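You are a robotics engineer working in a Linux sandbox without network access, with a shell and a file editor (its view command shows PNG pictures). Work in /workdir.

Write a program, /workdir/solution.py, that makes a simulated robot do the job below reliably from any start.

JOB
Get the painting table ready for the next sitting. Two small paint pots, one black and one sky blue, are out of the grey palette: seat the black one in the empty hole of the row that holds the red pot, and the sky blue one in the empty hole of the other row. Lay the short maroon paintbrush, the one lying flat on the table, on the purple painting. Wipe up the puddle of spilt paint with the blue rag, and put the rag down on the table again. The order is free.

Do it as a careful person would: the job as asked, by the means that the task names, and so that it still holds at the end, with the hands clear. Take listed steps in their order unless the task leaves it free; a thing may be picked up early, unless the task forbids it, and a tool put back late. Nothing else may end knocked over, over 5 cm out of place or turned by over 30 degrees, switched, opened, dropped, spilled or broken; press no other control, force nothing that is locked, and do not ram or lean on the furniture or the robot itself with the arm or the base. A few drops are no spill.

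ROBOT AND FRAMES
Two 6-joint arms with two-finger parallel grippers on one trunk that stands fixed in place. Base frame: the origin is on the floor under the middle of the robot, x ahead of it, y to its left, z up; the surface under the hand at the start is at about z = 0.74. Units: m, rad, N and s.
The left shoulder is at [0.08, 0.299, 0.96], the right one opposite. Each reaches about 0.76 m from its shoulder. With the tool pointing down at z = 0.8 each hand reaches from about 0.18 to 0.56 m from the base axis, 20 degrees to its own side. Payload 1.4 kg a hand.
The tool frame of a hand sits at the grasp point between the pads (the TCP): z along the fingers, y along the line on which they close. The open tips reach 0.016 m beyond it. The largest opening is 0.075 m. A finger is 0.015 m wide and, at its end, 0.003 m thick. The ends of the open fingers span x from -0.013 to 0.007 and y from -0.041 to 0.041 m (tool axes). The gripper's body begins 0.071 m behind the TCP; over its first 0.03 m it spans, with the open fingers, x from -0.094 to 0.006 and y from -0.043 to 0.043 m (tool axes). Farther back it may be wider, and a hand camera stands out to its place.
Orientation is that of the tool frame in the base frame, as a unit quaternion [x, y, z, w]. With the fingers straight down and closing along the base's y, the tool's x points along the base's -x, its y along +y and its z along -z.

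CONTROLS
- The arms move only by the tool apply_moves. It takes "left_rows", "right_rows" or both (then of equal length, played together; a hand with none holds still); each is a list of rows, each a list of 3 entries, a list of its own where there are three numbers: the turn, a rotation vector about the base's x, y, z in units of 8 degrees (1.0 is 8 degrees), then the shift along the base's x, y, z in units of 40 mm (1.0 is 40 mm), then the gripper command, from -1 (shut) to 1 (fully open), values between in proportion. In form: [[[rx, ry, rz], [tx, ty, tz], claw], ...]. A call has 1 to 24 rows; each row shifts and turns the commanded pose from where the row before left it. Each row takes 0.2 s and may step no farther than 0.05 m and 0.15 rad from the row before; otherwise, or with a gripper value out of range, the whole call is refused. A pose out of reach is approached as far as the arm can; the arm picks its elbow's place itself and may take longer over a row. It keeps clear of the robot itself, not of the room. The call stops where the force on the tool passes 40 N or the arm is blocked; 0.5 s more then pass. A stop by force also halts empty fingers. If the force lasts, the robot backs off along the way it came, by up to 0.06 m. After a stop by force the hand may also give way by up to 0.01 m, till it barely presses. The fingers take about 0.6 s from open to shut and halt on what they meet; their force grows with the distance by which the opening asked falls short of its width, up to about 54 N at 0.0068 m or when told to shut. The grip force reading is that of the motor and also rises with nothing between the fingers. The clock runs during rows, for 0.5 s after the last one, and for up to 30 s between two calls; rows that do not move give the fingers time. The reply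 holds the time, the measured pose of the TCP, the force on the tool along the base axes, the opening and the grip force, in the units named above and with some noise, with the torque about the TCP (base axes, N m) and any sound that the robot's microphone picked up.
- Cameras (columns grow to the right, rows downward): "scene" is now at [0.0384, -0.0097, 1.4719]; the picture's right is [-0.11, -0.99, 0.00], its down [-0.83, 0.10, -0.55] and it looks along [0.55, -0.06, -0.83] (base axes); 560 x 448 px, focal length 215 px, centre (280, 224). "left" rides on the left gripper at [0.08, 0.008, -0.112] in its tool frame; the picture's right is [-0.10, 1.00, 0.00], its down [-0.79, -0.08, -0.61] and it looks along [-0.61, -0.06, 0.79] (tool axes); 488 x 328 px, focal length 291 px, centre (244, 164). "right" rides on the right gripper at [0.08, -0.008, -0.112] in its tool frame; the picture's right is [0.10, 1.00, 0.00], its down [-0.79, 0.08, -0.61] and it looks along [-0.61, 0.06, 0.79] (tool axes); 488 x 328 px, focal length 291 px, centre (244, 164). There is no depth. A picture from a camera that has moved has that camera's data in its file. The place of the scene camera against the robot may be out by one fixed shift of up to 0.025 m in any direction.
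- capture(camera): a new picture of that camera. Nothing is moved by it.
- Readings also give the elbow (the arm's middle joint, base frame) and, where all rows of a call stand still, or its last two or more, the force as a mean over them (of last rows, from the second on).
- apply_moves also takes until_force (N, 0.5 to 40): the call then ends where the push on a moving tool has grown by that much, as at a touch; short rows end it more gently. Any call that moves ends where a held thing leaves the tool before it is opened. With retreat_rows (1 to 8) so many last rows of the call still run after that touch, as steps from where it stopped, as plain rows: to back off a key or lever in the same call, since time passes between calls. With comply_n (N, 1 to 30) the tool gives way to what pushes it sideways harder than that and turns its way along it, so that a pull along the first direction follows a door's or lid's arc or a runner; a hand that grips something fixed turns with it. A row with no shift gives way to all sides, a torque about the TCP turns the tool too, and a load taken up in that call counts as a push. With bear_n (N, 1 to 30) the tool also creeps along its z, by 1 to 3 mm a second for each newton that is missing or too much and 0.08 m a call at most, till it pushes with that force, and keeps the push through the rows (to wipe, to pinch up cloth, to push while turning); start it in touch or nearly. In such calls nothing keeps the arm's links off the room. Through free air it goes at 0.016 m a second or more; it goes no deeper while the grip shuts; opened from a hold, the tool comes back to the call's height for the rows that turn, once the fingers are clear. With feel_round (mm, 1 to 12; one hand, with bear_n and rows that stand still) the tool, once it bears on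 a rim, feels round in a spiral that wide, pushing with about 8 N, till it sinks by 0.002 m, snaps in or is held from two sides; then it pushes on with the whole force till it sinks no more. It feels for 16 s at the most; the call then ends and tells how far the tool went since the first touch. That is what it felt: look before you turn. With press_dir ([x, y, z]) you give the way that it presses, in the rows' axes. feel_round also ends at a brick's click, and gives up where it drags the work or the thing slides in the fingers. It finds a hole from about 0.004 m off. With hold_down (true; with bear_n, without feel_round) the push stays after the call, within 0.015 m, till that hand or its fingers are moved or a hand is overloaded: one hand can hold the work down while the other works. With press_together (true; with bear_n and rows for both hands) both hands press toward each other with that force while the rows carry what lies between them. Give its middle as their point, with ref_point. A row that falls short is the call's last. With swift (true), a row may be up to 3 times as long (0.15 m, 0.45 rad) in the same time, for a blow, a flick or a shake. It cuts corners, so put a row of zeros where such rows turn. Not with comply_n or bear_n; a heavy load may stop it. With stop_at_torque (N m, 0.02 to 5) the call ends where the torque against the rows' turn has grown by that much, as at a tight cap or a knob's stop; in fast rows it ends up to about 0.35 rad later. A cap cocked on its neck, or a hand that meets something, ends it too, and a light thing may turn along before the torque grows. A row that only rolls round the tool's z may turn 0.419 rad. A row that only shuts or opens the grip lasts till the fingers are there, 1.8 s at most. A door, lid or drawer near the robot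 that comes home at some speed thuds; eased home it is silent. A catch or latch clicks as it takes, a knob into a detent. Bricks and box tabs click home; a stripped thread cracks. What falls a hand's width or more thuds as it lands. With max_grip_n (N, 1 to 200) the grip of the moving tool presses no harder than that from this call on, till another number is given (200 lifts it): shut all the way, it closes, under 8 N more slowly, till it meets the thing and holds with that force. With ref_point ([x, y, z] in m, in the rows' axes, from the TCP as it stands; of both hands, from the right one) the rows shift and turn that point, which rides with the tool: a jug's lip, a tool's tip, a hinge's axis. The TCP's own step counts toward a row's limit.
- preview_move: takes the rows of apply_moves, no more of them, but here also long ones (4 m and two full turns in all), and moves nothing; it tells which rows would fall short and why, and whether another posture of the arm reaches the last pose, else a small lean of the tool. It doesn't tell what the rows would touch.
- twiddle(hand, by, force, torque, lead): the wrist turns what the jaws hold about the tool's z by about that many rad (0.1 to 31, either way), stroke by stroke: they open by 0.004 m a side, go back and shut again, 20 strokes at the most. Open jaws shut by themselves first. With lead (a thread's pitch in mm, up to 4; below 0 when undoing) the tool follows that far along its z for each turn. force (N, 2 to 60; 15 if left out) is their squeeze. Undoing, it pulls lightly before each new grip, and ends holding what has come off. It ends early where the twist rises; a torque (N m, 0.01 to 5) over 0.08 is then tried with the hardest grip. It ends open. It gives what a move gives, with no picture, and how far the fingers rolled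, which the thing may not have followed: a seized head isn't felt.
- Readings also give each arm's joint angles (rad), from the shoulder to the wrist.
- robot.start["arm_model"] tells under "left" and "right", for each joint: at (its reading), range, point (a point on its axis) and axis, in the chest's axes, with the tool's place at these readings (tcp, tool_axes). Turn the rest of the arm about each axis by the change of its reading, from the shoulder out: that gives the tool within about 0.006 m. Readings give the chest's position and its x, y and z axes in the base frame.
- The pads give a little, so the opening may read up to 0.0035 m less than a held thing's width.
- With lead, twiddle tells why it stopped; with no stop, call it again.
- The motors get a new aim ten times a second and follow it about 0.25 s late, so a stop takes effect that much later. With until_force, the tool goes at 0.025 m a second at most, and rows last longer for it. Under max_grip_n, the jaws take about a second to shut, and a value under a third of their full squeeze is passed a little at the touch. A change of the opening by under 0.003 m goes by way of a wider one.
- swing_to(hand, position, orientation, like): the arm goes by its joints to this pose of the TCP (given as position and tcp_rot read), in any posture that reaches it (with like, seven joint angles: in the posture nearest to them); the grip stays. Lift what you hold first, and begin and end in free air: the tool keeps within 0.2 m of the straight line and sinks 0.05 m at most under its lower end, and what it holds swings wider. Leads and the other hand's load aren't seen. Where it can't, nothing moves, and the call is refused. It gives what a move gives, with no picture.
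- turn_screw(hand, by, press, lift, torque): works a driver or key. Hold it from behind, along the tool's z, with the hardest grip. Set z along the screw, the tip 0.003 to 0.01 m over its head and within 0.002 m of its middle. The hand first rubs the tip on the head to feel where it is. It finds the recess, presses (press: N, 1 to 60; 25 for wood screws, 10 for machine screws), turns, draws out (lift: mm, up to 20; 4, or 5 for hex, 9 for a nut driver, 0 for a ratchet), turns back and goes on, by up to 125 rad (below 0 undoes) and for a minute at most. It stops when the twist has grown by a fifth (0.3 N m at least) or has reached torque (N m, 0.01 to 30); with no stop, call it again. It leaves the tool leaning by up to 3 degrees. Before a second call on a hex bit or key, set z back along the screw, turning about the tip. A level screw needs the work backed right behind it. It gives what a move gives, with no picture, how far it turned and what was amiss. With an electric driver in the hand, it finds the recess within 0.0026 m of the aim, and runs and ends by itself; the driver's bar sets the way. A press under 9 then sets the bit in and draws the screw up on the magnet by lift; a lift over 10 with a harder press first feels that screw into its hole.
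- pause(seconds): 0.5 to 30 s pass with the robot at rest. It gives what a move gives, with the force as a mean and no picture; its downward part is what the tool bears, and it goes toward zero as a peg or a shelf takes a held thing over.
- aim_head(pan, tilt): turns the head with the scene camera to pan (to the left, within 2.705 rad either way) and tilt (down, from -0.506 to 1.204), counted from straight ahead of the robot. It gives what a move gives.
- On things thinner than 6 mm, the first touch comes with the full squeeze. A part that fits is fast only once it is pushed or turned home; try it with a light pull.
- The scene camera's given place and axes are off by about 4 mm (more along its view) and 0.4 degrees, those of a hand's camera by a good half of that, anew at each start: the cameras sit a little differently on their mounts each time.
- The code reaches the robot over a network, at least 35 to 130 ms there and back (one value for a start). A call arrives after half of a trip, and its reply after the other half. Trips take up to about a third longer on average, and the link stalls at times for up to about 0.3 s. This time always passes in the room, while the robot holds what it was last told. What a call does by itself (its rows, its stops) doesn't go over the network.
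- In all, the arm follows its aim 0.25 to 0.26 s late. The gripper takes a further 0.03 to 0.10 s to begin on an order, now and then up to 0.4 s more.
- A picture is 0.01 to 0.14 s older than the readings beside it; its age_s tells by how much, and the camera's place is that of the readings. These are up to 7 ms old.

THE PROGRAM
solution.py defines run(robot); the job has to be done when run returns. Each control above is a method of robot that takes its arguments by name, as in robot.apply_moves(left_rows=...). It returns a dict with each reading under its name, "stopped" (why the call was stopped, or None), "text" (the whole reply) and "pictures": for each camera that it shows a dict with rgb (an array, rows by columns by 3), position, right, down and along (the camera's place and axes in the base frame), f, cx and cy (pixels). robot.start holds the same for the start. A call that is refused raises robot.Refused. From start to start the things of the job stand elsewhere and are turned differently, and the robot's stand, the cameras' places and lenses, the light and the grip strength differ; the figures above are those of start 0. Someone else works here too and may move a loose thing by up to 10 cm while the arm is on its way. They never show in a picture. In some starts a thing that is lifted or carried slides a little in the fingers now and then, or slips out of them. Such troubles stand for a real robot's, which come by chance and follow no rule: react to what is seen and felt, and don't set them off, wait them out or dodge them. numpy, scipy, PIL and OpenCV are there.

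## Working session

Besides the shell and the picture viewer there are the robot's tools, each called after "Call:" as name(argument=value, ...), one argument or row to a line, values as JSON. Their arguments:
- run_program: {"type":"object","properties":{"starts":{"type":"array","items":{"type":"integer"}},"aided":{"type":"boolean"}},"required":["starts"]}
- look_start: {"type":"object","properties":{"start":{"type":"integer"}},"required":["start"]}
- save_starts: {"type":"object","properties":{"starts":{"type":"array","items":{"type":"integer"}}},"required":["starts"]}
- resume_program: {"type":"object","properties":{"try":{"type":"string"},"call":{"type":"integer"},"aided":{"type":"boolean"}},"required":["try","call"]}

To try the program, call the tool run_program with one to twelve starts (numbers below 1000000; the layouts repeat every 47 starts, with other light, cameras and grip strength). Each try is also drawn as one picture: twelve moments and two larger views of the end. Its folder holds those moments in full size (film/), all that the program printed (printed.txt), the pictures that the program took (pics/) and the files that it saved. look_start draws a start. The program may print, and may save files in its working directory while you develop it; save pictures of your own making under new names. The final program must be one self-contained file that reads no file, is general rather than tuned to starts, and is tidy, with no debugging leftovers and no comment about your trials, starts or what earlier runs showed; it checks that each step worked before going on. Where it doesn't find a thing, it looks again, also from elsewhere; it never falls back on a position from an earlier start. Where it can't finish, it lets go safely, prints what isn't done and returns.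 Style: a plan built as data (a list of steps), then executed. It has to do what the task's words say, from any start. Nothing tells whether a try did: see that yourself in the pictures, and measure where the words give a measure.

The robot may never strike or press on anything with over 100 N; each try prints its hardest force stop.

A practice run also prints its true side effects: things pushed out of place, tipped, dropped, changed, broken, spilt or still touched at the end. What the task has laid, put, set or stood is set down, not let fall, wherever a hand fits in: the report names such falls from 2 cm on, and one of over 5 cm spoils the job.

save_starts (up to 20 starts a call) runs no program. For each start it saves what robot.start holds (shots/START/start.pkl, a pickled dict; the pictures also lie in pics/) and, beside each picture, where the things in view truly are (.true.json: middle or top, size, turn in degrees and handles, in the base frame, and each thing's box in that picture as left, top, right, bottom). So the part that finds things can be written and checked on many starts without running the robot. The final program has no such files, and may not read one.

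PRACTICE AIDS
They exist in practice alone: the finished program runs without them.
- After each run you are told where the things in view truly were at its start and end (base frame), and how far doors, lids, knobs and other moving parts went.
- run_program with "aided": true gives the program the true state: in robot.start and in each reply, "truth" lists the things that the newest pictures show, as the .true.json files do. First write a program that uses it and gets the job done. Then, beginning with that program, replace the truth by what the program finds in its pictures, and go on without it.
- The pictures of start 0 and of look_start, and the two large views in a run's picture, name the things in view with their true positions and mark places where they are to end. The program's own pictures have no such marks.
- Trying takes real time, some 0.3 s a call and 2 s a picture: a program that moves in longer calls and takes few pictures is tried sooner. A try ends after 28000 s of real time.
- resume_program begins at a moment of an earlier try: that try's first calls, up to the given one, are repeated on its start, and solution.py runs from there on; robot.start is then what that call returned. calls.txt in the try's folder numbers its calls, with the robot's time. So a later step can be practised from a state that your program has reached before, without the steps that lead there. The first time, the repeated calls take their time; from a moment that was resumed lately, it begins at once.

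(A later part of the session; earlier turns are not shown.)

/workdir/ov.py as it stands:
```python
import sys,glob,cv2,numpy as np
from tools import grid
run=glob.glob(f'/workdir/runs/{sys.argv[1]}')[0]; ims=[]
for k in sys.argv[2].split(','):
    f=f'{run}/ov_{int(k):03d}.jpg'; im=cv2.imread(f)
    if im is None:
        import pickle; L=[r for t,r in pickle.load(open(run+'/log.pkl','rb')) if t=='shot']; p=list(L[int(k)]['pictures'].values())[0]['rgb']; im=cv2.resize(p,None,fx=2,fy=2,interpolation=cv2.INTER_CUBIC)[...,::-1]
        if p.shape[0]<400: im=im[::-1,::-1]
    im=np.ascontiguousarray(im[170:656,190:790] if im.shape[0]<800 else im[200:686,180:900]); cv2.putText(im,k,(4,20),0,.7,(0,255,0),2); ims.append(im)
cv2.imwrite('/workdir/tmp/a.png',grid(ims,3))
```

```bash
cd /workdir && cut -c1-260 runs/016_start12/trace.txt | head -150; ls runs/016_start12
```

```text
124.0 c3 PLAN pot [630.9 -64.8 763.5] [636.3 -65.5 765.5] 1.72 right h0.09 t0.77 l0.00 h-0.11 t0.77 l0.00
137.9 c8    camoff None
137.9 c8  p1 palette [-0.2 -2.7 -3.9][20.4 -6.3 -0.9] 311 165
137.9 c8  p1 pot [642.0 -65.3 764.1][-0.7 0.4] 104 56 guess [636.3 -65.5 758.5]
137.9 c9  p2 pot [615.3 -59.4 767.0][2.9 -0.1] 104 54 guess [621.5 -58.9 765.0]
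143.6 c12 settle [603.9 -58.1 790.2] err [2.6 -0.9 3.9] lag [1.9 0.4 10.3]
143.6 c13  p3 pot [611.4 -59.6 767.2][3.5 -0.6] 104 55 guess [615.3 -59.4 767.0]
145.2 c14 settle [606.5 -59.1 773.6] err [-0.7 -0.9 -1.1] lag [1.2 -0.5 9.2]
145.2 c15  p4 pot [607.3 -58.6 766.5][4.3 -0.6] 96 50 guess [611.4 -59.6 767.2]
146.4 c16 settle [602.5 -58.1 772.9] err [1.5 -0.3 -1.8] lag [2.7 -0.8 7.5]
146.4 c17  p5 pot [606.7 -56.5 766.4][4.5 -0.3] 96 53 guess [607.3 -58.6 766.5]
147.7 c18 settle [601.9 -56.1 772.8] err [0.7 -0.2 -2.5] lag [3.5 -1.0 5.0]
147.7 c19  p6 pot [606.5 -57.9 765.4][1.8 0.7] 103 49 guess [606.7 -56.5 766.4]
152.2 c20 grip right 0.000 -> 0.0 6.6 [598.9 -57.3 766.3]
152.2 c20 PRINT seat the black pot in the red pot's row: the fingers missed the pot
154.0 c21 grip right 0.025 -> 0.025 0.1 [599.1 -58.1 766.2]
163.9 c28 PLAN pot [632.5 -64.9 763.5] [635.9 -65.7 765.5] 1.76 right h-0.01 t0.77 l0.00 h-0.11 t0.77 l0.00
178.1 c33  p8 palette [0.4 -1.9 0.1][-1.3 -7.3 4.6] 312 254
178.1 c33  p8 pot [632.1 -65.2 765.0][-3.4 5.5] 104 67 guess [635.9 -65.7 758.5]
178.1 c34  p9 pot [632.5 -58.2 760.1][-0.9 4.1] 104 57 guess [633.4 -57.9 760.4]
183.4 c37 settle [621.1 -56.9 783.3] err [-0.3 -2.7 -1.7] lag [-1.6 -2.9 2.1]
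183.4 c38  p10 pot [630.9 -59.6 762.0][-4.3 2.2] 104 62 guess [632.5 -58.2 760.1]
184.6 c39 settle [626.1 -59.0 768.5] err [-0.8 0.6 1.6] lag [-2.4 -2.3 3.7]
184.6 c40  p11 pot [631.3 -58.3 764.1][-1.6 1.8] 103 48 guess [630.9 -59.6 762.0]
189.6 c41 grip right 0.000 -> 0.0043 19.4 [630.9 -59.8 773.1]
189.6 c41 PRINT seat the black pot in the red pot's row: the fingers missed the pot
191.1 c42 grip right 0.025 -> 0.0254 0.1 [630.8 -59.3 772.9]
201.0 c49 PLAN pot [643.3 -56.5 763.5] [641.4 -56.3 765.5] 1.80 right h0.60 t0.84 l0.00 h-0.20 t0.84 l0.00
215.2 c54  p13 palette [0.4 -1.8 -0.7][0.1 -5.1 4.8] 324 256
215.2 c54  p13 pot [638.3 -56.2 764.0][-2.8 -0.4] 104 49 guess [641.4 -56.3 758.5]
215.2 c55  p14 pot [637.6 -51.2 757.9][-0.6 -0.1] 104 51 guess [638.2 -51.1 759.3]
221.1 c58 settle [625.4 -48.6 780.5] err [1.3 0.6 6.5] lag [2.5 1.9 11.7]
221.1 c59  p15 pot [635.9 -52.4 756.5][-2.0 0.6] 104 50 guess [637.6 -51.2 757.9]
223.4 c61 settle [630.6 -51.4 762.5] err [0.4 1.3 1.4] lag [1.3 3.8 13.8]
223.4 c62  p16 pot [638.2 -52.7 753.1][0.2 1.2] 104 50 guess [635.9 -52.4 756.5]
225.6 c64 settle [632.9 -51.8 759.1] err [7.7 -0.5 5.6] lag [9.4 5.2 23.8]
225.6 c65  p17 pot [650.0 -52.4 750.7][-2.8 1.0] 104 55 guess [638.2 -52.7 753.1]
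228.1 c67 settle [644.5 -51.5 756.6] err [5.9 3.5 8.1] lag [18.7 10.1 30.0]
228.1 c68  p18 pot [653.7 -50.6 749.0][-0.3 -1.1] 102 50 guess [650.0 -52.4 750.7]
230.1 c70 settle [648.1 -49.8 754.7] err [0.9 0.4 10.1] lag [22.3 12.4 32.1]
230.1 c71  p19 pot [650.0 -49.4 749.9][-1.4 -1.8] 104 50 guess [653.7 -50.6 749.0]
230.1 c71 PRINT seat the black pot in the red pot's row: the fingers do not get round the pot
231.8 c72 grip right 0.062 -> 0.0623 0.1 [648.0 -45.9 765.2]
242.3 c79 PLAN pot [405.0 -79.0 753.5] [614.6 -82.2 765.5] 1.44 right h0.57 t0.63 l0.00 h-0.13 t0.63 l0.00
256.7 c83  p21 pot [406.1 -74.5 747.1][2.0 0.5] 104 78 guess [405.0 -79.0 753.5]
260.2 c86 settle [398.1 -79.7 771.2] err [-0.6 0.2 -0.7] lag [-2.7 -3.7 0.6]
260.2 c87  p22 pot [410.9 -70.1 745.7][0.1 -0.6] 104 87 guess [406.1 -74.5 747.1]
261.7 c88 settle [407.7 -72.2 752.8] err [0.6 0.2 0.2] lag [-2.1 -3.5 0.8]
261.7 c89  p23 pot [414.2 -68.7 745.1][-0.3 -0.6] 104 71 guess [410.9 -70.1 745.7]
264.9 c90 grip right 0.000 -> 0.0351 17.6 [410.5 -70.3 753.9]
266.0 c92    held [-0.8 -0.0 10.3] [-33.2 -0.0 -46.7] 66 36 tcp [408.5 -72.3 783.0]
269.3 c94    held [-0.8 -0.0 10.3] [-33.2 -0.0 -46.7] 63 32 tcp [607.5 -80.0 801.8]
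269.3 c94  p25 palette [0.1 -1.5 -0.8][-4.7 -4.0 5.2] 295 233
274.3 c96 settle [611.7 -77.5 780.0] err [2.4 0.3 1.1] lag [-0.2 -0.7 3.8]
274.3 c97    held [-0.8 -0.0 10.3] [-33.2 -0.0 -46.7] 66 32 tcp [614.1 -77.2 781.1]
274.3 c97  p26 palette [0.2 -1.7 -1.0][-4.5 -4.3 5.0] 221 179
277.6 c99 settle [611.4 -77.3 776.1] err [-2.3 -0.7 -4.2] lag [0.3 -0.8 3.5]
277.6 c100    held [-0.8 -0.0 10.3] [-33.2 -0.0 -46.7] 65 31 tcp [609.1 -78.0 771.9]
277.6 c100  p27 palette [0.3 -1.8 -1.1][-3.6 -5.4 4.3] 170 121
281.2 c102 settle [610.6 -76.1 776.8] err [1.7 0.4 2.3] lag [0.5 -1.4 2.9]
281.2 c103    held [-0.8 -0.0 10.3] [-33.2 -0.0 -46.7] 65 27 tcp [612.3 -75.7 779.1]
281.2 c103  p28 palette [0.2 -1.8 -1.1][-3.6 -5.9 4.7] 215 165
288.7 c110 touch [610.6 -75.7 768.9] err [3.9 1.6 1.2] lag [6.3 1.1 14.9] f 2.5
288.7 c111    held [-0.7 0.0 10.3] [-31.9 -0.0 -47.6] 63 38 tcp [614.5 -74.1 770.1]
288.7 c111  p29 palette [0.0 -1.7 -1.2][-2.3 -6.7 4.7] 180 134
293.3 c114 settle [608.6 -74.9 780.2] err [-1.7 -1.0 -2.4] lag [-0.6 -1.0 1.2]
293.3 c115    held [-0.7 0.0 10.3] [-31.9 -0.0 -47.6] 63 28 tcp [606.9 -75.9 777.8]
293.3 c115  p30 palette [0.3 -1.7 -1.1][-3.9 -5.8 4.9] 188 150
296.8 c117 settle [610.7 -75.7 776.3] err [0.3 -0.0 0.5] lag [-0.5 -0.9 4.0]
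296.8 c118    held [-0.7 0.0 10.3] [-31.9 -0.0 -47.6] 65 31 tcp [611.0 -75.7 776.8]
296.8 c118  p31 palette [0.3 -1.8 -1.0][-3.9 -4.3 4.7] 199 161
303.5 c124 touch [610.6 -77.1 768.9] err [4.2 2.4 1.2] lag [6.2 4.3 15.3] f 2.0
303.5 c125    held [-0.7 0.0 10.3] [-31.9 -0.0 -47.6] 61 28 tcp [614.8 -74.7 770.1]
303.5 c125  p32 palette [0.4 -1.8 -0.9][-4.0 -4.2 5.4] 174 135
308.4 c128 settle [610.1 -77.5 779.5] err [3.2 1.9 8.0] lag [2.1 1.7 9.0]
308.4 c129    held [-0.7 0.0 10.3] [-31.9 -0.0 -47.6] 67 34 tcp [613.3 -75.6 787.5]
308.4 c129  p33 palette [0.3 -1.9 -1.0][-3.9 -4.1 5.2] 257 215
311.1 c130 settle [610.3 -77.5 775.8] err [0.2 0.5 0.4] lag [2.3 2.2 9.3]
311.1 c131    held [-0.7 0.0 10.3] [-31.9 -0.0 -47.6] 67 37 tcp [610.5 -77.0 776.2]
311.1 c131  p34 palette [0.3 -1.7 -1.0][-3.8 -4.2 4.8] 201 156
316.2 c135 touch [610.3 -77.3 768.8] err [2.6 0.6 0.8] lag [5.2 3.0 14.7] f 2.6
316.2 c136    held [-0.7 0.0 10.3] [-31.9 -0.0 -47.6] 65 31 tcp [612.9 -76.7 769.6]
316.2 c136  p35 palette [0.4 -1.9 -1.0][-4.1 -3.7 4.9] 163 124
319.5 c137 grip right 0.045 -> 0.0448 0.0 [612.8 -76.8 766.9]
321.8 c140  p36 palette [0.2 -1.6 -1.1][-4.0 -5.7 4.4] 202 149
321.8 c140  p36 pot [612.9 -82.2 758.7][0.4 1.1] 104 73 guess [614.6 -82.2 758.5]
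332.8 c145 laid? False [533.3 -70.7 744.5] h0.61 L200 0.45 [-66.3 -263.5]
332.8 c146 PLAN brush [533.3 -70.7 744.5] h0.61 L200 on [388.8 -408.3 744.0] h0.78 L349 ('right', np.float64(0.61), 0.25, 0.0, 0.0)
350.6 c150  p38 brush [531.2 -67.9 744.5] h0.63 L200 0.43 [580.9 -31.5 744.5] h0.63 L183
352.3 c152  p39 brush [530.0 -66.3 744.5] h0.64 L200 0.45 [575.8 -32.1 744.5] h0.64 L190
358.8 c159 touch [528.6 -67.3 755.4] err [0.3 0.9 -0.3] lag [3.8 0.8 15.8] f 5.0
362.4 c161 grip right 0.000 -> 0.0064 20.3 [527.3 -66.6 755.3]
371.9 c166 settle [415.1 -451.8 767.4] err [4.3 -3.7 8.0] lag [2.6 -3.8 4.2]
378.6 c174 touch [415.1 -451.8 759.4] err [0.6 -0.4 -0.8] lag [2.9 -4.7 11.4] f 6.7
380.9 c176 grip right 0.022 -> 0.0222 0.0 [418.7 -454.3 759.3]
389.1 c182 laid? True [420.4 -464.5 744.5] h0.51 L200 0.45 [58.1 53.4]
389.1 c182 PLAN pinch left 0.86 [693.8 68.7 757.0] h-0.32 t0.85 l0.00
389.1 c182 PLAN wipe 0.40 h-0.34 t0.50 l0.00 1639 [557.6 126.7 744.5]
389.1 c182 PLAN wipe 1.23 h0.71 t0.80 l0.00 1639 [557.6 126.7 744.5]
405.8 c187 settle [693.8 68.7 769.0] err [0.6 -0.2 -0.7] lag [1.9 -0.5 8.3]
413.2 c196 touch [693.8 68.7 757.0] err [2.6 -0.7 -8.7] lag [5.5 -2.6 15.3] f 2.5
419.3 c197 grip left 0.000 -> 0.0072 24.9 [697.1 67.6 747.3]
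419.3 c197 rag light 0 201
419.3 c197 PLAN wipe 0.40 h-0.34 t0.50 l0.00 1639 [557.6 126.7 744.5]
434.6 c208 touch [557.2 126.7 757.0] err [4.0 -0.7 -2.6] lag [9.4 -2.8 15.4] f 3.1
469.7 c216 stroke 112 [611.2 104.3 748.7] err [1.8 -1.9 7.5] w 0.0071 f 1.7
473.7 c219 settle [696.4 68.0 756.3] err [4.7 -1.0 4.8] lag [3.3 1.4 7.6]
479.6 c226 touch [696.4 68.0 748.3] err [3.4 -1.0 -0.5] lag [6.7 0.0 15.3] f 2.7
486.4 c228 grip left 0.052 -> 0.0522 0.1 [699.6 67.2 747.8]
491.4 c232  p42 paint left 94
498.9 c236 laid? True [420.4 -464.5 744.5] h0.51 L200 0.45 [58.1 53.4]
498.9 c236 PLAN pinch left 0.83 [693.8 68.7 757.0] h-0.31 t0.85 l0.00
498.9 c236 PLAN wipe 0.14 h-0.51 t0.10 l0.00 94 [472.5 67.5 740.0]
498.9 c236 PLAN wipe 0.40 h0.73 t0.50 l0.00 94 [472.5 67.5 740.0]
515.1 c241 settle [693.8 68.7 769.0] err [0.4 -1.6 0.2] lag [-0.6 -2.5 4.8]
525.3 c253 touch [693.8 68.7 757.0] err [3.8 -1.1 -9.6] lag [8.6 -2.6 19.0] f 2.2
531.3 c254 grip left 0.000 -> 0.006 21.2 [698.1 67.4 747.0]
531.3 c254 rag light 0 338
531.3 c254 PLAN wipe 0.14 h-0.51 t0.10 l0.00 94 [472.5 67.5 740.0]
547.4 c263 touch [472.5 67.5 757.0] err [2.4 -0.4 5.9] lag [7.4 -1.3 14.9] f 4.6
563.3 c267 stroke 66 [500.2 79.0 757.7] err [2.6 -9.9 6.0] w 0.0046 f 1.8
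568.6 c270 settle [697.6 67.6 755.4] err [2.6 -2.5 3.4] lag [-1.1 -5.0 7.3]
574.5 c277 touch [697.6 67.6 747.4] err [3.2 -0.5 -0.2] lag [6.4 -5.3 16.7] f 3.4
576.9 c279 grip left 0.052 -> 0.0517 0.1 [700.3 67.4 747.3]
581.8 c283  p45 paint left 0
589.3 c287 laid? True [420.4 -464.5 744.5] h0.51 L200 0.45 [58.1 53.4]
589.3 c287 laid? True [420.4 -464.5 744.5] h0.51 L200 0.45 [58.1 53.4]
589.3 c287 PRINT Not done: seat the black pot in the red pot's row
calls.txt
film
film.png
left_042.png
left_045.png
log.pkl
ov_001.jpg
ov_002.jpg
ov_003.jpg
ov_004.jpg
ov_005.jpg
ov_006.jpg
ov_008.jpg
ov_009.jpg
ov_010.jpg
ov_011.jpg
ov_013.jpg
ov_014.jpg
ov_015.jpg
ov_016.jpg
ov_017.jpg
ov_018.jpg
ov_019.jpg
ov_021.jpg
ov_022.jpg
ov_023.jpg
ov_024.jpg
ov_025.jpg
ov_026.jpg
ov_027.jpg
ov_028.jpg
ov_029.jpg
ov_030.jpg
ov_031.jpg
ov_032.jpg
ov_033.jpg
ov_034.jpg
ov_035.jpg
ov_036.jpg
ov_038.jpg
ov_039.jpg
pics
printed.txt
solution.py
trace.txt
```

View /workdir/runs/016_start12/film.png

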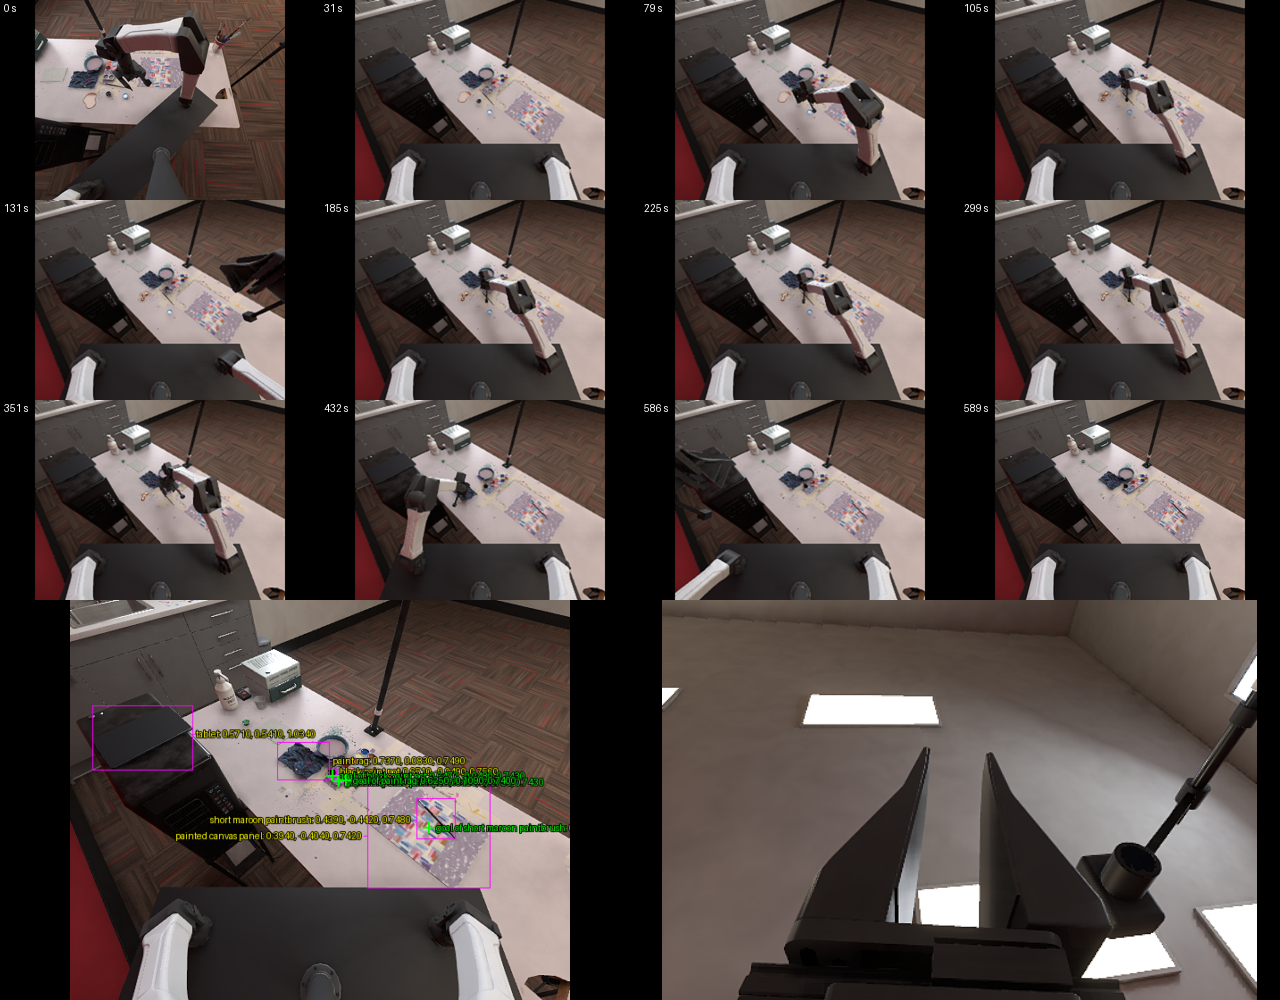

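```bash
cd /workdir && cat src/g_job.py
```

```text
# ---------------------------------------------------------------- keeping track of the table

class Survey:
    """What one picture shows of the job's things; each is None where it is not found."""

    def __init__(self, job, view, overview=None):
        self.job, self.view, self.overview = job, view, overview or self
        self.pots = {}

    @cached_property
    def top(self):
        return work_area(self.view, 0.0025, BRUSH_THICKNESS / 2)

    @cached_property
    def palette(self):
        palette, job = find_palette(self.view), self.job
        if palette:
            job.holes = job.holes or {row: hole_in_row(palette, row)[0] for row in (RED_ROW, OTHER_ROW)}
            palette.empty = tuple(cell for row, cell in job.holes.items() if row not in job.seated)
        return palette

    @cached_property
    def painting(self):
        return find_painting(work_area(self.view, 0.003, PAINTING_TOP))

    @cached_property
    def rag(self):
        mask = rag_mask(self.top)
        return (self.top, mask) if mask.sum() * self.top.step ** 2 > 0.004 else None

    def open_table(self, top):
        """The table within reach, without the palette and the rag."""
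        free = top.table & np.any([top.near(arm.chain.base, 0.74) for arm in self.job.arms], axis=0)
        if self.overview.palette:
            free &= ~self.overview.palette.covers(top.points, 0.0)
        return free & ~grown(rag_mask(top), 0.008 / top.step)

    def bare_table(self, top):
        """The open table without the painting."""
        painting = self.overview.painting
        return self.open_table(top) & (painting is None or painting.margin(top.points) < -0.006)

    @cached_property
    def brush(self):
        top = self.top
        part = (find_brush(top, self.open_table(top), 0.31)
                or find_brush(top, self.bare_table(top) & ~broad_things(top, 0.005), 0.17))
        return part and whole_brush(top, part)

    @cached_property
    def puddle(self):
        return find_puddle(self.top, self.bare_table(self.top))

    def pot(self, paint):
        """The middle of the rim of a pot that is not yet seated: on the table, or else by the empty holes."""
        if paint not in self.pots:
            top, palette = work_area(self.view, 0.002, POT_HEIGHT), self.overview.palette
            score, rim = find_pot(top, paint, self.bare_table(top) & ~broad_things(top, 0.012))
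            if score < paint.sure and palette:
                top = TopView(self.view, palette.middle, 0.2, 0.002, SEATED_RIM + 0.005)
                by_holes = np.any([top.near(palette.cell(cell), 0.045) for cell in self.job.holes.values()], axis=0)
                taken = np.any([top.near(palette.cell(i), 0.015) for i in range(len(CELLS)) if i not in palette.empty], axis=0)
                score, rim = max((score, rim), find_pot(top, paint, by_holes & ~taken), key=lambda found: found[0])
            self.pots[paint] = rim if score > 0.82 * paint.sure else None
        return self.pots[paint]

    def obstacles(self, but):
        """Points on the outlines of what stands on the table, but for one thing."""
        paints = [paint for paint, row in ((BLACK, RED_ROW), (SKY_BLUE, OTHER_ROW)) if row not in self.job.seated]
        parts = [rim + POT_RIM * circle(24) for rim in map(self.pot, set(paints) - {but}) if rim is not None]
        if self.palette:
            parts.append(self.top.points[self.palette.covers(self.top.points, 0.003)][::3])
        if self.brush and but != "brush":
            parts.append(np.linspace(*self.brush.ends(), 40))
        if self.rag:
            parts.append(self.top.points[self.rag[1]][::5])
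        return np.concatenate(parts + [np.zeros((0, 3))])


class Job:
    """The robot, and what it has learnt about the table so far."""

    def __init__(self, robot):
        self.robot, self.readings = robot, dict(robot.start)
        self.arms = [Arm(robot, side, self.readings) for side in ("left", "right")]
        self.camera_shift, self.cameras_matched = np.zeros(3), False
        self.holes, self.seated = {}, set()
        self.puddle, self.spill = None, None
        self.latest = None

    def look_round(self, pan, tilt):
        for arm in self.arms:
            arm.park()
        self.readings.update(self.robot.aim_head(pan=pan, tilt=tilt))
        return scene_view(self.robot.capture(camera="scene")["pictures"]["scene"], self.camera_shift, self.arms)

    @property
    def survey(self):
        """The scene camera's view of the table since the arms last worked on it."""
        if self.latest is None:
            self.latest = Survey(self, self.look_round(0.0, 1.0))
        return self.latest

    def surveys(self):
        """The overview, and then views from elsewhere: with the head turned, and from the hands."""
        yield self.survey
        for pan, tilt in ((0.5, 1.15), (-0.5, 1.15)):
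            yield Survey(self, self.look_round(pan, tilt), self.survey)
        top = self.survey.top
        for arm, (x, inward, tilt) in itertools.product(self.arms, ((0.4, 0.5, 0.1), (0.24, 0.7, -0.3), (0.24, 0.0, -0.3))):
            position = at_height((x, arm.chain.base[1] * (1 - inward)), 0.2)
            if (top.table & top.near(position, 0.03)).any():
                arm.set_fingers(MAX_OPENING)
                arm.leave_park(position, tool_axes(0.0, tilt))
                view = arm.look()
                arm.park()
                yield Survey(self, view, self.survey)

    def find(self, name, seek):
        for survey in self.surveys():
            if seek(survey) is not None:
                return seek(survey)
        raise Trouble(f"{name} is not to be seen")

    def nearest_arm(self, point):
        return min(self.arms, key=lambda arm: length(flat(point - arm.chain.base)))


def match_cameras(job):
    """Sees the palette with a hand's camera too, and so learns how far the scene camera's place is out."""
    palette, scene = job.find("the palette", lambda survey: survey.palette), job.survey.view
    holes = np.mean([palette.cell(cell) for cell in job.holes.values()], axis=0)
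    arm = job.nearest_arm(holes)
    out = flat(holes - arm.chain.base)
    arm.set_fingers(MAX_OPENING)
    arm.leave_park(at_height(holes - unit(out) * max(length(out) - 0.52, 0.03), 0.11), tool_axes(heading_of(out), 0.4))
    values = locate_palette(arm.look(), palette, arm.position, np.zeros(6), 0.06)
    if values is None:
        raise Trouble("the hand's camera does not show the palette where the scene camera did")
    start = np.r_[0, 0, 0, -flat(values[3:])]
    palette.middle = palette.middle + start[3:]
    values, _, _ = fit_edges(edge_image(scene), lambda v: palette_outline(scene.corrected(v, palette.middle), palette),
                             start, np.array([0.002, 0.002, 0.03, 0.015, 0.015, 0.015]), (2, 2, 1.5, 1.5))
    job.camera_shift, job.cameras_matched = job.camera_shift + values[3:], True


# ---------------------------------------------------------------- the pots

@dataclass
class HeldPot:
    """A pot in a hand: the middle of its rim and its axes in the tool frame."""
    arm: Arm
    rim: np.ndarray
    axes: np.ndarray

    def see(self, view):
        """Measures the pot anew, since it may have slid or swung between the fingers, and hides it in the view."""
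        position, hand = self.arm.pose

        def moved(values):
            return self.rim + [values[0], 0, values[1]], about("y", values[2]) @ self.axes

        def outline(values):
            rim, axes = moved(values)
            return pot_outline(view, position + hand @ rim, hand @ axes)

        image, spread = edge_image(view), np.array([0.0008, 0.0008, 0.04])
        values, in_sight, on_edge = best_fit(
            fit_edges(image, outline, np.zeros(3), spread, (8, 6, 4, 3, 2, 2), np.array([0.003, 0.002, 0]) * slid)
            for slid in (0, -1, 1, -2, 2))
        view.info = (in_sight.sum(), on_edge.sum())
        if on_edge.sum() > 0.6 * in_sight.sum():
            self.rim, self.axes = moved(values)
        body = [self.rim + (radius * circle(12) - depth * UP) @ self.axes.T
                for radius, depth in ((POT_RIM, 0), (POT_FOOT, POT_HEIGHT))]
        view.hide_hull(position + np.concatenate(body) @ hand.T, 3)

    @property
    def foot(self):
        return self.rim - POT_HEIGHT * self.axes[:, 2]


def grip_pot(arm, paint, rim, reach, floor=-math.inf):
    """Closes in on a pot by the hand's camera, grips it across its rim and lifts it."""
    axes = arm.aim[1]
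    back = unit(UP - axes[:, 2])
    for gap in (0.018, 0.0, 0.0, 0.0, 0.0, None):
        fit, reach = locate_pot(arm.look(), paint, rim, reach, floor), 0.012
        if fit is None:
            raise Trouble("the pot is no longer where it was seen")
        (rim, pot_axes), (position, hand) = fit, arm.pose
        target = rim - hand @ RIM_IN_HAND
        miss = (target - position) @ hand
        if (abs(miss) < [0.0032, 0.004, 0.0027]).all() and target[2] - position[2] < 0.0018:
            break
        if gap is None and length(miss) > 0.005 or not arm.chain.reaches(target, axes):
            raise Trouble("the fingers do not get round the pot")
        if gap:
            arm.glide(arm.aim[0] + flat(target + 0.05 * back - position))
        if gap is not None:
            arm.settle(target + gap * back, 0.0018, 2)
    arm.close_on("the pot", 0.03, 0.042, 20)
    held = HeldPot(arm, (rim - position) @ hand * [1, 0, 1], hand.T @ pot_axes)
    arm.rise(LIFT)
    held.see(arm.look())
    return held


def pick_pot(arm, paint, rim, axes):
    arm.set_fingers(POT_OPENING)
    arm.leave_park(rim - axes @ RIM_IN_HAND + 0.06 * unit(UP - axes[:, 2]), axes)
    return grip_pot(arm, paint, rim, 0.05)


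def lower_into_hole(held, palette, cell):
    """Steers the pot's foot into a hole by the hand's camera; returns the last correction of that camera."""
    arm, axes, values = held.arm, held.arm.aim[1], np.zeros(6)

    def mouth(reach):
        """Where the TCP would read with the foot in the middle of the hole's mouth."""
        if arm.opening < 0.03:
            raise Trouble("the pot has slipped out of the fingers")
        view = arm.look()
        held.see(view)
        found = locate_palette(view, palette, arm.position, values, reach)
        if found is None:
            raise Trouble("the palette is not where it was seen")
        values[:] = found
        position = palette.cell(cell) - values[3:] - turn(values[:3]) @ arm.pose[1] @ held.foot
        if not arm.chain.reaches(position, axes):
            raise Trouble("the hole is out of this grasp's reach")
        return position

    target = mouth(0.12)
    if length(flat(target - arm.position)) > 0.012:
        arm.settle(target + 0.02 * UP, 0.004, 1)
        target = mouth(0.024)
    for _ in range(3):
        for height in (0.009, 0.005, 0.005, 0.005):
            arm.settle(target + height * UP, 0.0013, 2)
            target = mouth(0.008)
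            if length(flat(target - arm.position)) < 0.002 and arm.position[2] < target[2] + 0.008:
                break
        arm.touch_down(target - 0.0025 * UP, past=0)
        target = mouth(0.008)
        if length(flat(target - arm.position)) < 0.0035 and arm.position[2] < target[2] + 0.002:
            return values
        arm.rise(0.014 + arm.slack / 2)
    raise Trouble("the pot does not go into its hole")


def press_rim(arm, rim, axes, values):
    """Presses on the high side of a pot's rim with the shut fingers."""
    high = rim + 0.9 * POT_RIM * unit(UP - axes[2, 2] * axes[:, 2])
    target = high - values[3:] - turn(values[:3]) @ arm.pose[1] @ [0.001, 0, 0.0145]
    arm.grip(0, 5)
    arm.settle(target + 0.008 * UP, 0.0015, 3)
    arm.touch_down(target)
    arm.rise(0.02)


def see_pot_home(arm, paint, palette, cell, held):
    """Puts a held pot in its hole; then looks at it, and takes it up again or presses on it till it is seated."""
    seat, axes, values = palette.cell(cell, SEATED_RIM), arm.aim[1], np.zeros(6)
    filled = replace(palette, empty=tuple(other for other in palette.empty if other != cell))
    for _ in range(4):
        if held:
            values = lower_into_hole(held, palette, cell)
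            arm.release(2 * POT_RIM + 0.007)
        arm.set_fingers(POT_OPENING)
        arm.glide(seat + 0.042 * UP + 0.015 * unit(flat(axes[:, 0])) - values[3:], GENTLE)
        view, held = arm.look(), None
        values = locate_palette(view, filled, arm.position, values, 0.024)
        fit = values is not None and locate_pot_at_hole(view.corrected(values, arm.position), paint, seat)
        if not fit:
            raise Trouble("the pot is not in its hole")
        rim, pot_axes = fit
        if length(rim - seat) < 0.0035 and pot_axes[2, 2] > math.cos(0.14):
            return
        if rim[2] > seat[2] + 0.004:
            arm.set_fingers(2 * POT_RIM + 0.012)
            held = grip_pot(arm, paint, rim - values[3:], 0.01, TABLE_Z + PALETTE_TOP - values[5])
        else:
            press_rim(arm, rim, pot_axes, values)
    raise Trouble("the pot sits askew")


def seat_pot(job, paint, row):
    palette = job.find("the palette", lambda survey: survey.palette)
    rim = job.find("the pot", lambda survey: survey.pot(paint))
    cell = job.holes[row]
    goal = palette.cell(cell, SEATED_RIM + 0.007)
    neighbours = np.concatenate([palette.cell(i) + POT_RIM * circle(24) for i in range(len(CELLS)) if i != cell])
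    on_palette = palette.covers(rim, 0.0)
    plan = plan_pot_move(job.arms, rim, neighbours if on_palette else job.survey.obstacles(paint), goal, neighbours)
    if (plan is None or plan[0] > AWKWARD) and not on_palette and bring_pot_nearer(job, paint, rim, goal):
        return
    if plan is None:
        raise Trouble("the pot or its hole is out of reach")
    _, arm, pick_axes, seat_axes = plan
    if length(flat(rim - goal)) < 0.012:
        held = None
        arm.set_fingers(POT_OPENING)
        arm.leave_park(goal + 0.05 * UP, seat_axes)
    else:
        held = pick_pot(arm, paint, rim, pick_axes)
        arm.carry(palette.cell(cell) - seat_axes @ held.foot + 0.022 * UP, seat_axes)
    see_pot_home(arm, paint, palette, cell, held)
    job.seated.add(row)


def pot_is_seated(job, paint, row):
    """Whether the hand's camera has seen it seated, and the overview does not show its hole empty again."""
    palette = job.survey.palette
    if row in job.seated and palette and hole_in_row(palette, row)[1] < 0.09 and job.survey.pot(paint) is not None:
        job.seated.discard(row)
        job.latest = None
    return row in job.seated


def bring_pot_nearer(job, paint, rim, hole):
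    """Moves a pot that no good grasp takes straight to its hole to a free place; tells whether there was one."""
    survey, base = job.survey, job.nearest_arm(hole).chain.base
    top, obstacles = survey.top, survey.obstacles(paint)
    free = survey.bare_table(top) & is_table(np.nan_to_num(top.tone)) & (warmth(top) < 0.015)
    free = grown(grown(grown(free, 2), -2), -0.04 / top.step) & top.near(base, 0.45) & (top.points[..., 0] > 0.31)
    spots = top.points[::8, ::8][free[::8, ::8]]
    for spot in sorted(spots, key=lambda spot: length(spot - rim))[:8]:
        plan = length(spot - rim) > 0.03 and plan_pot_move(job.arms, rim, obstacles, at_height(spot, POT_HEIGHT), obstacles)
        if plan:
            _, arm, pick_axes, place_axes = plan
            pick_pot(arm, paint, rim, pick_axes)
            arm.set_down(at_height(spot, arm.taken_from[0][2] - TABLE_Z), place_axes)
            arm.release(POT_OPENING)
            return True
    return False


# ---------------------------------------------------------------- the brush

def pick_brush(grasp, brush):
    """Lines the fingers up with the brush by the hand's camera and grips it at the table's level."""
    arm = grasp.arm
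    position, axes = grasp.pose(brush.middle, grasp.heading, grasp.lean)
    arm.set_fingers(MAX_OPENING)
    arm.leave_park(position + 0.06 * UP, axes)
    for gap in (0.025, 0.009):
        brush = locate_brush(arm.look(), brush, position + axes @ BRUSH_IN_HAND)
        if brush is None:
            raise Trouble("the brush is no longer where it was seen")
        grasp.heading += wrapped(2 * (brush.heading - grasp.heading)) / 2
        position, axes = grasp.pose(brush.middle, grasp.heading, grasp.lean)
        if not arm.chain.reaches(position, axes):
            raise Trouble("the brush is out of this grasp's reach")
        arm.set_fingers(BRUSH_OPENING if gap < 0.02 else POT_OPENING)
        arm.carry(position + gap * UP + arm.aim[0] - arm.position, axes, 2 * GENTLE)
    arm.touch_down(position)
    arm.ease()
    arm.close_on("the brush", 0.002, 0.013, 20)
    arm.rise(LIFT)


def lay_brush(job):
    painting = job.find("the painting", lambda survey: survey.painting)
    brush = job.find("the brush", lambda survey: survey.brush)
    grasp = plan_brush_move(job.arms, brush, job.survey.obstacles("brush"), painting)
    if grasp is None:
        raise Trouble("no grasp takes the brush to the painting")
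    pick_brush(grasp, brush)
    laying = plan_laying(grasp, painting)
    if laying is None:
        raise Trouble("the painting is out of this grasp's reach")
    grasp.arm.set_down(*laying[1:])
    grasp.arm.release(0.022)


def brush_is_laid(job):
    painting, brush = job.survey.painting, job.survey.brush
    return bool(painting and brush and painting.margin(brush.ends()).min() > -0.005)


# ---------------------------------------------------------------- the puddle

FEW_DROPS = 60  # square millimetres


def mark_puddle(job):
    """Notes the puddle's whole extent, which may be harder to see later."""
    job.puddle = job.spill = job.find("the puddle", lambda survey: survey.puddle)


def pinch_rag(job):
    """Pinches up a fold of the rag with an arm that also reaches the spill; returns the arm."""
    top, rag = job.find("the rag", lambda survey: survey.rag)
    plans = [(*plan_pinch(arm, top, rag), arm) for arm in job.arms]
    cost, position, axes, arm = cheapest((cost + plan_wiping(rest[-1].chain, job.spill)[0], *rest) for cost, *rest in plans)
    if cost == math.inf:
        raise Trouble("no arm reaches both the rag and the puddle")
    arm.set_fingers(RAG_OPENING)
    arm.leave_park(position + 0.05 * UP, axes)
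    close = TopView(arm.look(), position, 0.02, 0.002, 0.01)
    arm.info = (close.tone[close.seen].min(axis=-1) > 0.5).sum(), close.seen.sum()
    if (close.tone[close.seen].min(axis=-1) > 0.5).sum() > 0.35 * close.seen.sum():
        raise Trouble("the rag is no longer where it was seen")
    arm.settle(position + 0.012 * UP, 0.003, 1)
    arm.touch_down(position)
    arm.close_on("the rag", 0.0015, 0.025, 200)
    return arm


def paint_left(job, arm):
    """The places round where the puddle lay at which the hand's camera still shows paint, one to a square millimetre."""
    middle, overview = at_height(job.puddle.mean(axis=0), 0), job.survey
    arm.set_fingers(MAX_OPENING)
    arm.glide(arm.chain.above(arm.aim[0]), FAST * 0.7)
    arm.carry(*plan_look(arm.chain, middle), FAST * 0.7)
    top = TopView(arm.look(), middle, 0.19, 0.001)
    table = grown(overview.bare_table(overview.top) | overview.top.near(middle, 0.07), -0.008 / overview.top.step)
    zone = (sample(table.astype(np.float32), overview.top.pixel(top.points)) > 0.5) & top.near(middle, 0.19)
    drops = find_drops(top) & zone & ~grown(hull_of(rag_mask(top)), 3)
    arm.info = (top, drops, zone)
    return top.points[drops]


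def wipe_puddle(job):
    if job.puddle is None:
        mark_puddle(job)
    arm = pinch_rag(job)
    place, (_, axes, path) = arm.taken_from, plan_wiping(arm.chain, job.spill)
    arm.rise(LIFT)
    arm.carry(path[0] + LIFT * UP, axes, GENTLE)
    arm.glide(path[0] + 0.006 * UP, GENTLE)
    arm.touch_down(path[0])
    arm.ease()
    arm.stroke(flat(path) + arm.aim[0][2] * UP)
    arm.set_down(*place)
    arm.release(RAG_OPENING)
    job.spill = paint_left(job, arm)


def puddle_is_gone(job):
    return job.spill is not None and len(job.spill) < FEW_DROPS
```

```bash
cd /workdir && python ov.py '016_start12' 1,2,3,4,6,8,9,10,11,13,14,16 && cat src/e_move.py src/d_track.py
```

```text
# ---------------------------------------------------------------- moving

FAST, CARRY, GENTLE = 0.048, 0.022, 0.008
LIFT = 0.036
PARKED = np.array([0.6, -0.8, 1.6, 0.77, 0.0, 0.0])


class Arm:
    """One arm: keeps track of its commanded pose (the aim) and turns paths into rows."""

    def __init__(self, robot, side, readings):
        self.robot, self.side, self.readings = robot, side, readings
        self.chain = Chain(robot.start["arm_model"][side], np.array(robot.start["chest position"]))
        self.aim = self.pose
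        self.claw = 1.0
        self.parked = False
        self.taken_from = None
        self.camera_offsets = []

    @property
    def pose(self):
        return tool_pose(self.readings, self.side)

    @property
    def position(self):
        return self.pose[0]

    @property
    def opening(self):
        return self.readings[f"{self.side}_gripper_width"]

    @property
    def support(self):
        """The upward force on the tool."""
        return self.readings[f"{self.side}_ft_force"][2]

    @property
    def slack(self):
        """How far friction can leave the tool from its aim; beyond that the arm presses on something."""
        return 0.004 + 0.028 * length(flat(self.position - self.chain.base))

    def look(self):
        """A view from the hand's camera, with what the gripper covers hidden."""
        view = View(self.robot.capture(camera=self.side)["pictures"][self.side])
        offset = camera_offset(view, *self.pose, self.opening) if self.opening > 0.05 else None
        if offset is not None:
            self.camera_offsets.append(offset)
        if self.camera_offsets:
            view.origin += self.pose[1] @ np.median(self.camera_offsets, axis=0)
        hide_gripper(view, *self.pose, self.opening)
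        view.balance()
        return view

    def rows(self, poses):
        return {f"{self.side}_rows": [
            [(turn_between(a[1], b[1]) / math.radians(8)).tolist(), ((b[0] - a[0]) / 0.04).tolist(), self.claw]
            for a, b in zip([self.aim] + poses, poses)]}

    def gets_to(self, position, axes):
        """Whether the robot itself finds the pose in reach, also a little nearer to its own body."""
        over = self.chain.joints(self.chain.above(position), axes)
        turned = np.r_[over[0], PARKED[1:]]
        way = [self.chain.pose(joints) for joints in np.r_[np.linspace(self.chain.joints(*self.aim), turned, 3)[1:],
                                                           np.linspace(turned, over, 6)[1:]]]
        descent = [(position + [-0.008, 0, height], axes) for height in (0.06, 0.03, -0.004)]
        short = re.search(r"fall short: row ([\d, ]+)", self.robot.preview_move(**self.rows(way + descent))["text"])
        return short is None or int(short[1].split(",")[-1]) <= len(way)

    def play(self, poses, **options):
        """Moves through the poses, one row each."""
        self.parked = False
        for first in range(0, len(poses), 24):
            chunk = poses[first:first + 24]
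            self.readings.update(self.robot.apply_moves(**self.rows(chunk), **options))
            self.aim = chunk[-1]
            if self.readings["stopped"] or length(self.aim[0] - self.position) > 0.06:
                self.aim = self.pose
                raise Trouble(f"the {self.side} arm was stopped: {self.readings['stopped'] or 'it fell short'}")

    def follow(self, pose_at, speed):
        """Moves along a path, starting and ending gently, at most so many metres a row."""
        for count in itertools.count(1):
            shares = np.linspace(0, 1, count + 1)
            poses = [pose_at(share) for share in 0.5 * shares + 0.25 * (1 - np.cos(math.pi * shares))]
            if all(length(b[0] - a[0]) < speed and length(turn_between(a[1], b[1])) < min(0.145, 6 * speed)
                   for a, b in zip(poses, poses[1:])):
                return self.play(poses[1:])

    def swing(self, joints):
        start = self.chain.joints(*self.aim)
        self.follow(lambda share: self.chain.pose(start + share * (joints - start)), FAST)

    def glide(self, position, speed=CARRY):
        start, axes = self.aim
        self.follow(lambda share: (start + share * (position - start), axes), speed)

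    def carry(self, position, axes, speed=CARRY):
        self.follow(self.chain.level_path(self.aim, (position, axes)), speed)

    def stroke(self, corners, speed=0.018):
        """Moves at an even speed from corner to corner."""
        start, axes = self.aim
        legs = [np.linspace(a, b, math.ceil(length(b - a) / speed) + 1)[1:] for a, b in zip([start, *corners], corners)]
        self.play([(position, axes) for position in np.concatenate(legs)])

    def settle(self, position, tolerance=0.0012, rounds=4):
        """Corrects the aim till the readings are at the position; friction leaves the least error from above."""
        for gain in (1.0, 0.8, 0.8, 0.8)[:rounds]:
            error = position - self.position
            if length(flat(error)) < tolerance and abs(error[2]) < 1.5 * tolerance:
                break
            lead = self.aim[0] - self.position - (1 - gain) * error
            self.glide(position + lead.clip(-self.slack, self.slack), 2 * GENTLE)

    def touch_down(self, position, past=0.015):
        """Comes down in small steps toward and at most so far past a position, till the hand stops following."""
        heights, free = [self.position[2]], np.clip(self.support, 0, 6)
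        while self.position[2] > position[2] - past:
            self.glide(self.aim[0] + 0.5 * flat(position - self.position).clip(-0.002, 0.002) - 0.003 * UP, GENTLE)
            heights.append(self.position[2])
            stalled = len(heights) > 2 and heights[-3] - heights[-1] < 0.0018
            lead = min(heights[-1], position[2] + 0.005) - self.aim[0][2]
            if lead > (0.65 * self.slack if stalled else self.slack + 0.004) or self.support > free + 10:
                break

    def ease(self):
        """Takes most of the pressure off what the hand has come down on."""
        self.glide(flat(self.aim[0]) + max(self.position[2] - 0.3 * self.slack, self.aim[0][2]) * UP, 2 * GENTLE)

    def rise(self, distance, speed=CARRY):
        """Lifts the hand from where it has got to."""
        self.glide(flat(self.aim[0]) + (self.position[2] + distance) * UP, speed)

    def set_fingers(self, opening):
        self.claw = float(np.clip(2 * opening / MAX_OPENING - 1, -1, 1))

    def grip(self, opening, force=200):
        self.set_fingers(opening)
        self.play([self.aim] * 3, max_grip_n=force)

    def close_on(self, name, least, most, force):
        """Shuts the fingers, and checks that what they hold is between so many metres wide."""
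        self.taken_from = self.position, self.aim[1]
        self.grip(0, force)
        if not least < self.opening < most:
            self.taken_from = None
            raise Trouble(f"the fingers missed {name}")

    def release(self, opening):
        """Opens the fingers and lifts them clear."""
        self.taken_from = None
        self.grip(opening)
        self.rise(0.03)

    def set_down(self, position, axes):
        """Carries what the hand holds to a place, low over the table, and lowers it till it bears."""
        self.rise(max(position[2] + LIFT - self.position[2], 0))
        self.carry(position + LIFT * UP, axes)
        self.settle(position + 0.008 * UP, 0.003, 1)
        self.touch_down(position)
        self.ease()

    def let_go(self):
        """Puts back whatever is still in the hand, and backs away."""
        place, self.taken_from = self.taken_from, None
        if place is not None and self.opening > 0.0015:
            self.set_down(*place)
        if not self.parked:
            self.release(max(self.opening + 0.012, 0.025))

    def leave_park(self, position, axes):
        """Turns toward a place while folded up, then comes down over it."""
        over = self.chain.joints(self.chain.above(position), axes)
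        self.swing(np.r_[over[0], PARKED[1:]])
        self.swing(over)
        self.glide(position, FAST * 0.7)

    def park(self):
        """Folds the arm up and turns it aside, out of the scene camera's sight."""
        if not self.parked:
            if self.position[2] < TABLE_Z + 0.13:
                self.glide(self.chain.above(self.aim[0]), FAST * 0.7)
            self.swing(np.r_[self.chain.joints(*self.aim)[0], PARKED[1:]])
            self.swing(PARKED * [1 if self.side == "left" else -1, 1, 1, 1, 1, 1])
            self.parked = True


def palette_outline(view, palette):
    """The rims of the seated pots and the edges of the empty holes."""
    rings = [ring_outline(view, palette.cell(i), HOLE_RADIUS, 64) if i in palette.empty
             else seated_outline(view, palette.cell(i, SEATED_RIM)) for i in range(len(CELLS))]
    return [np.concatenate(part) for part in zip(*rings)]


def match_palette(view, palette, pivot, start, reach):
    """The correction of the view (turn and shift) with which the palette's known colours match the picture."""
    spots, known = palette.place(SPOTS), np.isfinite(palette.looks[:, 0])
    spots, looks = spots[known], palette.looks[known]
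    per_metre = view.f / length(palette.middle - view.origin)
    image = view.seen(blur(opponent(view.tone), max(0.002 * per_metre, 1.0)))

    def score(values, offsets=np.zeros((1, 3))):
        found = sample(image, view.corrected(values, pivot).project(spots - offsets[:, None]))
        seen = np.isfinite(found[..., :1])
        count = seen.sum(axis=1, keepdims=True) + 1e-6
        a, b = (np.where(seen, c - (np.nan_to_num(c) * seen).sum(axis=1, keepdims=True) / count, 0) * [1, 1.5, 1.5]
                for c in (found, looks[None]))
        match = (a * b).sum(axis=(1, 2)) / np.sqrt((a * a).sum(axis=(1, 2)) * (b * b).sum(axis=(1, 2)) + 1e-9)
        return match * np.minimum(count[:, 0, 0] / (0.3 * len(spots)), 1) ** 0.5

    steps = np.arange(-reach, reach + 0.001, 0.008)
    offsets = np.array([(x, y, 0) for x in steps for y in steps])
    guesses = []
    for spin in (0,) if reach < 0.03 else (0, -0.1, 0.1):
        values = start + [0, 0, spin, 0, 0, 0]
        scores = score(values, offsets).reshape(len(steps), -1)
        tops = np.flatnonzero(scores == ndimage.maximum_filter(scores, 3))
        guesses += [(scores.flat[i], values + np.r_[0, 0, 0, offsets[i]]) for i in tops]
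    scale = np.array([0.03, 0.03, 0.03, 0.004, 0.004, 0.006])
    fits = [minimize(lambda v: 0.004 * ((v - start / scale)[[0, 1, 5]] ** 2).sum() - score(v * scale)[0], guess / scale,
                     method="Nelder-Mead", options={"initial_simplex": guess / scale + np.r_[np.eye(6), np.zeros((1, 6))],
                                                    "xatol": 0.1, "fatol": 0.002})
            for _, guess in sorted(guesses, key=lambda guess: -guess[0])[:4]]
    best = min(fits, key=lambda fit: fit.fun)
    return best.x * scale


def locate_palette(view, palette, pivot, start, reach):
    """The correction of the view that puts most of the palette's rings on edges in the picture, or None."""
    image, spread = edge_image(view), np.array([0.025, 0.025, 0.025, 0.005, 0.005, 0.005])
    guesses = [match_palette(view, palette, pivot, start, reach), start]
    guesses += [guess + np.r_[0, 0, 0, 0.005 * sign * view.axes[:, 2]] for guess in guesses for sign in (-1, 1)]
    values, in_sight, on_edge = best_fit(
        fit_edges(image, lambda v: palette_outline(view.corrected(v, pivot), palette), guess, spread, (10, 7, 5, 3, 2, 2))
        for guess in guesses)
    view.info = (in_sight.sum(), on_edge.sum())
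    return values if on_edge.sum() > max(50 if reach > 0.01 else 15, 0.5 * in_sight.sum()) else None


def fit_pot(view, paint, guesses, spread, floor):
    """The middle of the rim and the axes of the pot that fits best, from guesses of its rim and lean; or None."""
    image, radius = edge_image(view) @ paint.contrast, view.f * POT_RIM / length(guesses[0][:3] - view.origin)
    values, in_sight, on_edge = best_fit(
        fit_edges(image, lambda v: pot_outline(view, v[:3], turn([*v[3:], 0]), floor), guess, np.repeat(spread, (3, 2)),
                  np.geomspace(max(0.3 * radius, 4), 2, 7)) for guess in guesses)
    view.info = (in_sight.sum(), on_edge.sum())
    return (values[:3], turn([*values[3:], 0])) if on_edge.sum() > max(25, 0.45 * in_sight.sum()) else None


def locate_pot(view, paint, near, reach, floor=-math.inf):
    """The middle of the rim and the axes of a pot that stands within reach of a place, or None."""
    top = TopView(view, near, reach + 0.035, 0.0015, near[2] - TABLE_Z)
    _, rim = find_pot(top, paint, top.near(near, reach))
    rims = [near] + [rim + step * unit(flat(rim - view.origin)) for step in (-0.01, 0, 0.01, 0.02)]
    return fit_pot(view, paint, [np.r_[rim, 0, 0] for rim in rims], (0.01, 0.05), floor)


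def locate_pot_at_hole(view, paint, seat):
    """The same for a pot that has been let go in a hole: seated, or else leaning in from the hole's edge."""
    askew = [np.r_[seat + 0.0055 * side + 0.007 * UP, lean * np.cross(side, UP)[:2]] for side in circle(6) for lean in (0, 0.25)]
    return fit_pot(view, paint, [np.r_[seat, 0, 0]] + askew, (0.002, 0.08), TABLE_Z + PALETTE_TOP)


def locate_brush(view, brush, grip):
    """The brush moved sideways and turned onto the line that the view shows at the grip's place, or None."""
    top = TopView(view, grip, 0.13, 0.0015, brush.middle[2] - TABLE_Z)
    line = find_brush(top, top.seen, 0.15, brush.heading + np.arange(-0.24, 0.25, 0.03))
    view.info = (top.score, line)
    if line is None or line.margin(grip) < -0.03 or abs((grip - line.middle) @ towards(line.heading)) > line.size[0] / 2:
        return None
    along = towards(line.heading)
    return Bar(line.middle + along * ((brush.middle - line.middle) @ along), line.heading, brush.size)
```

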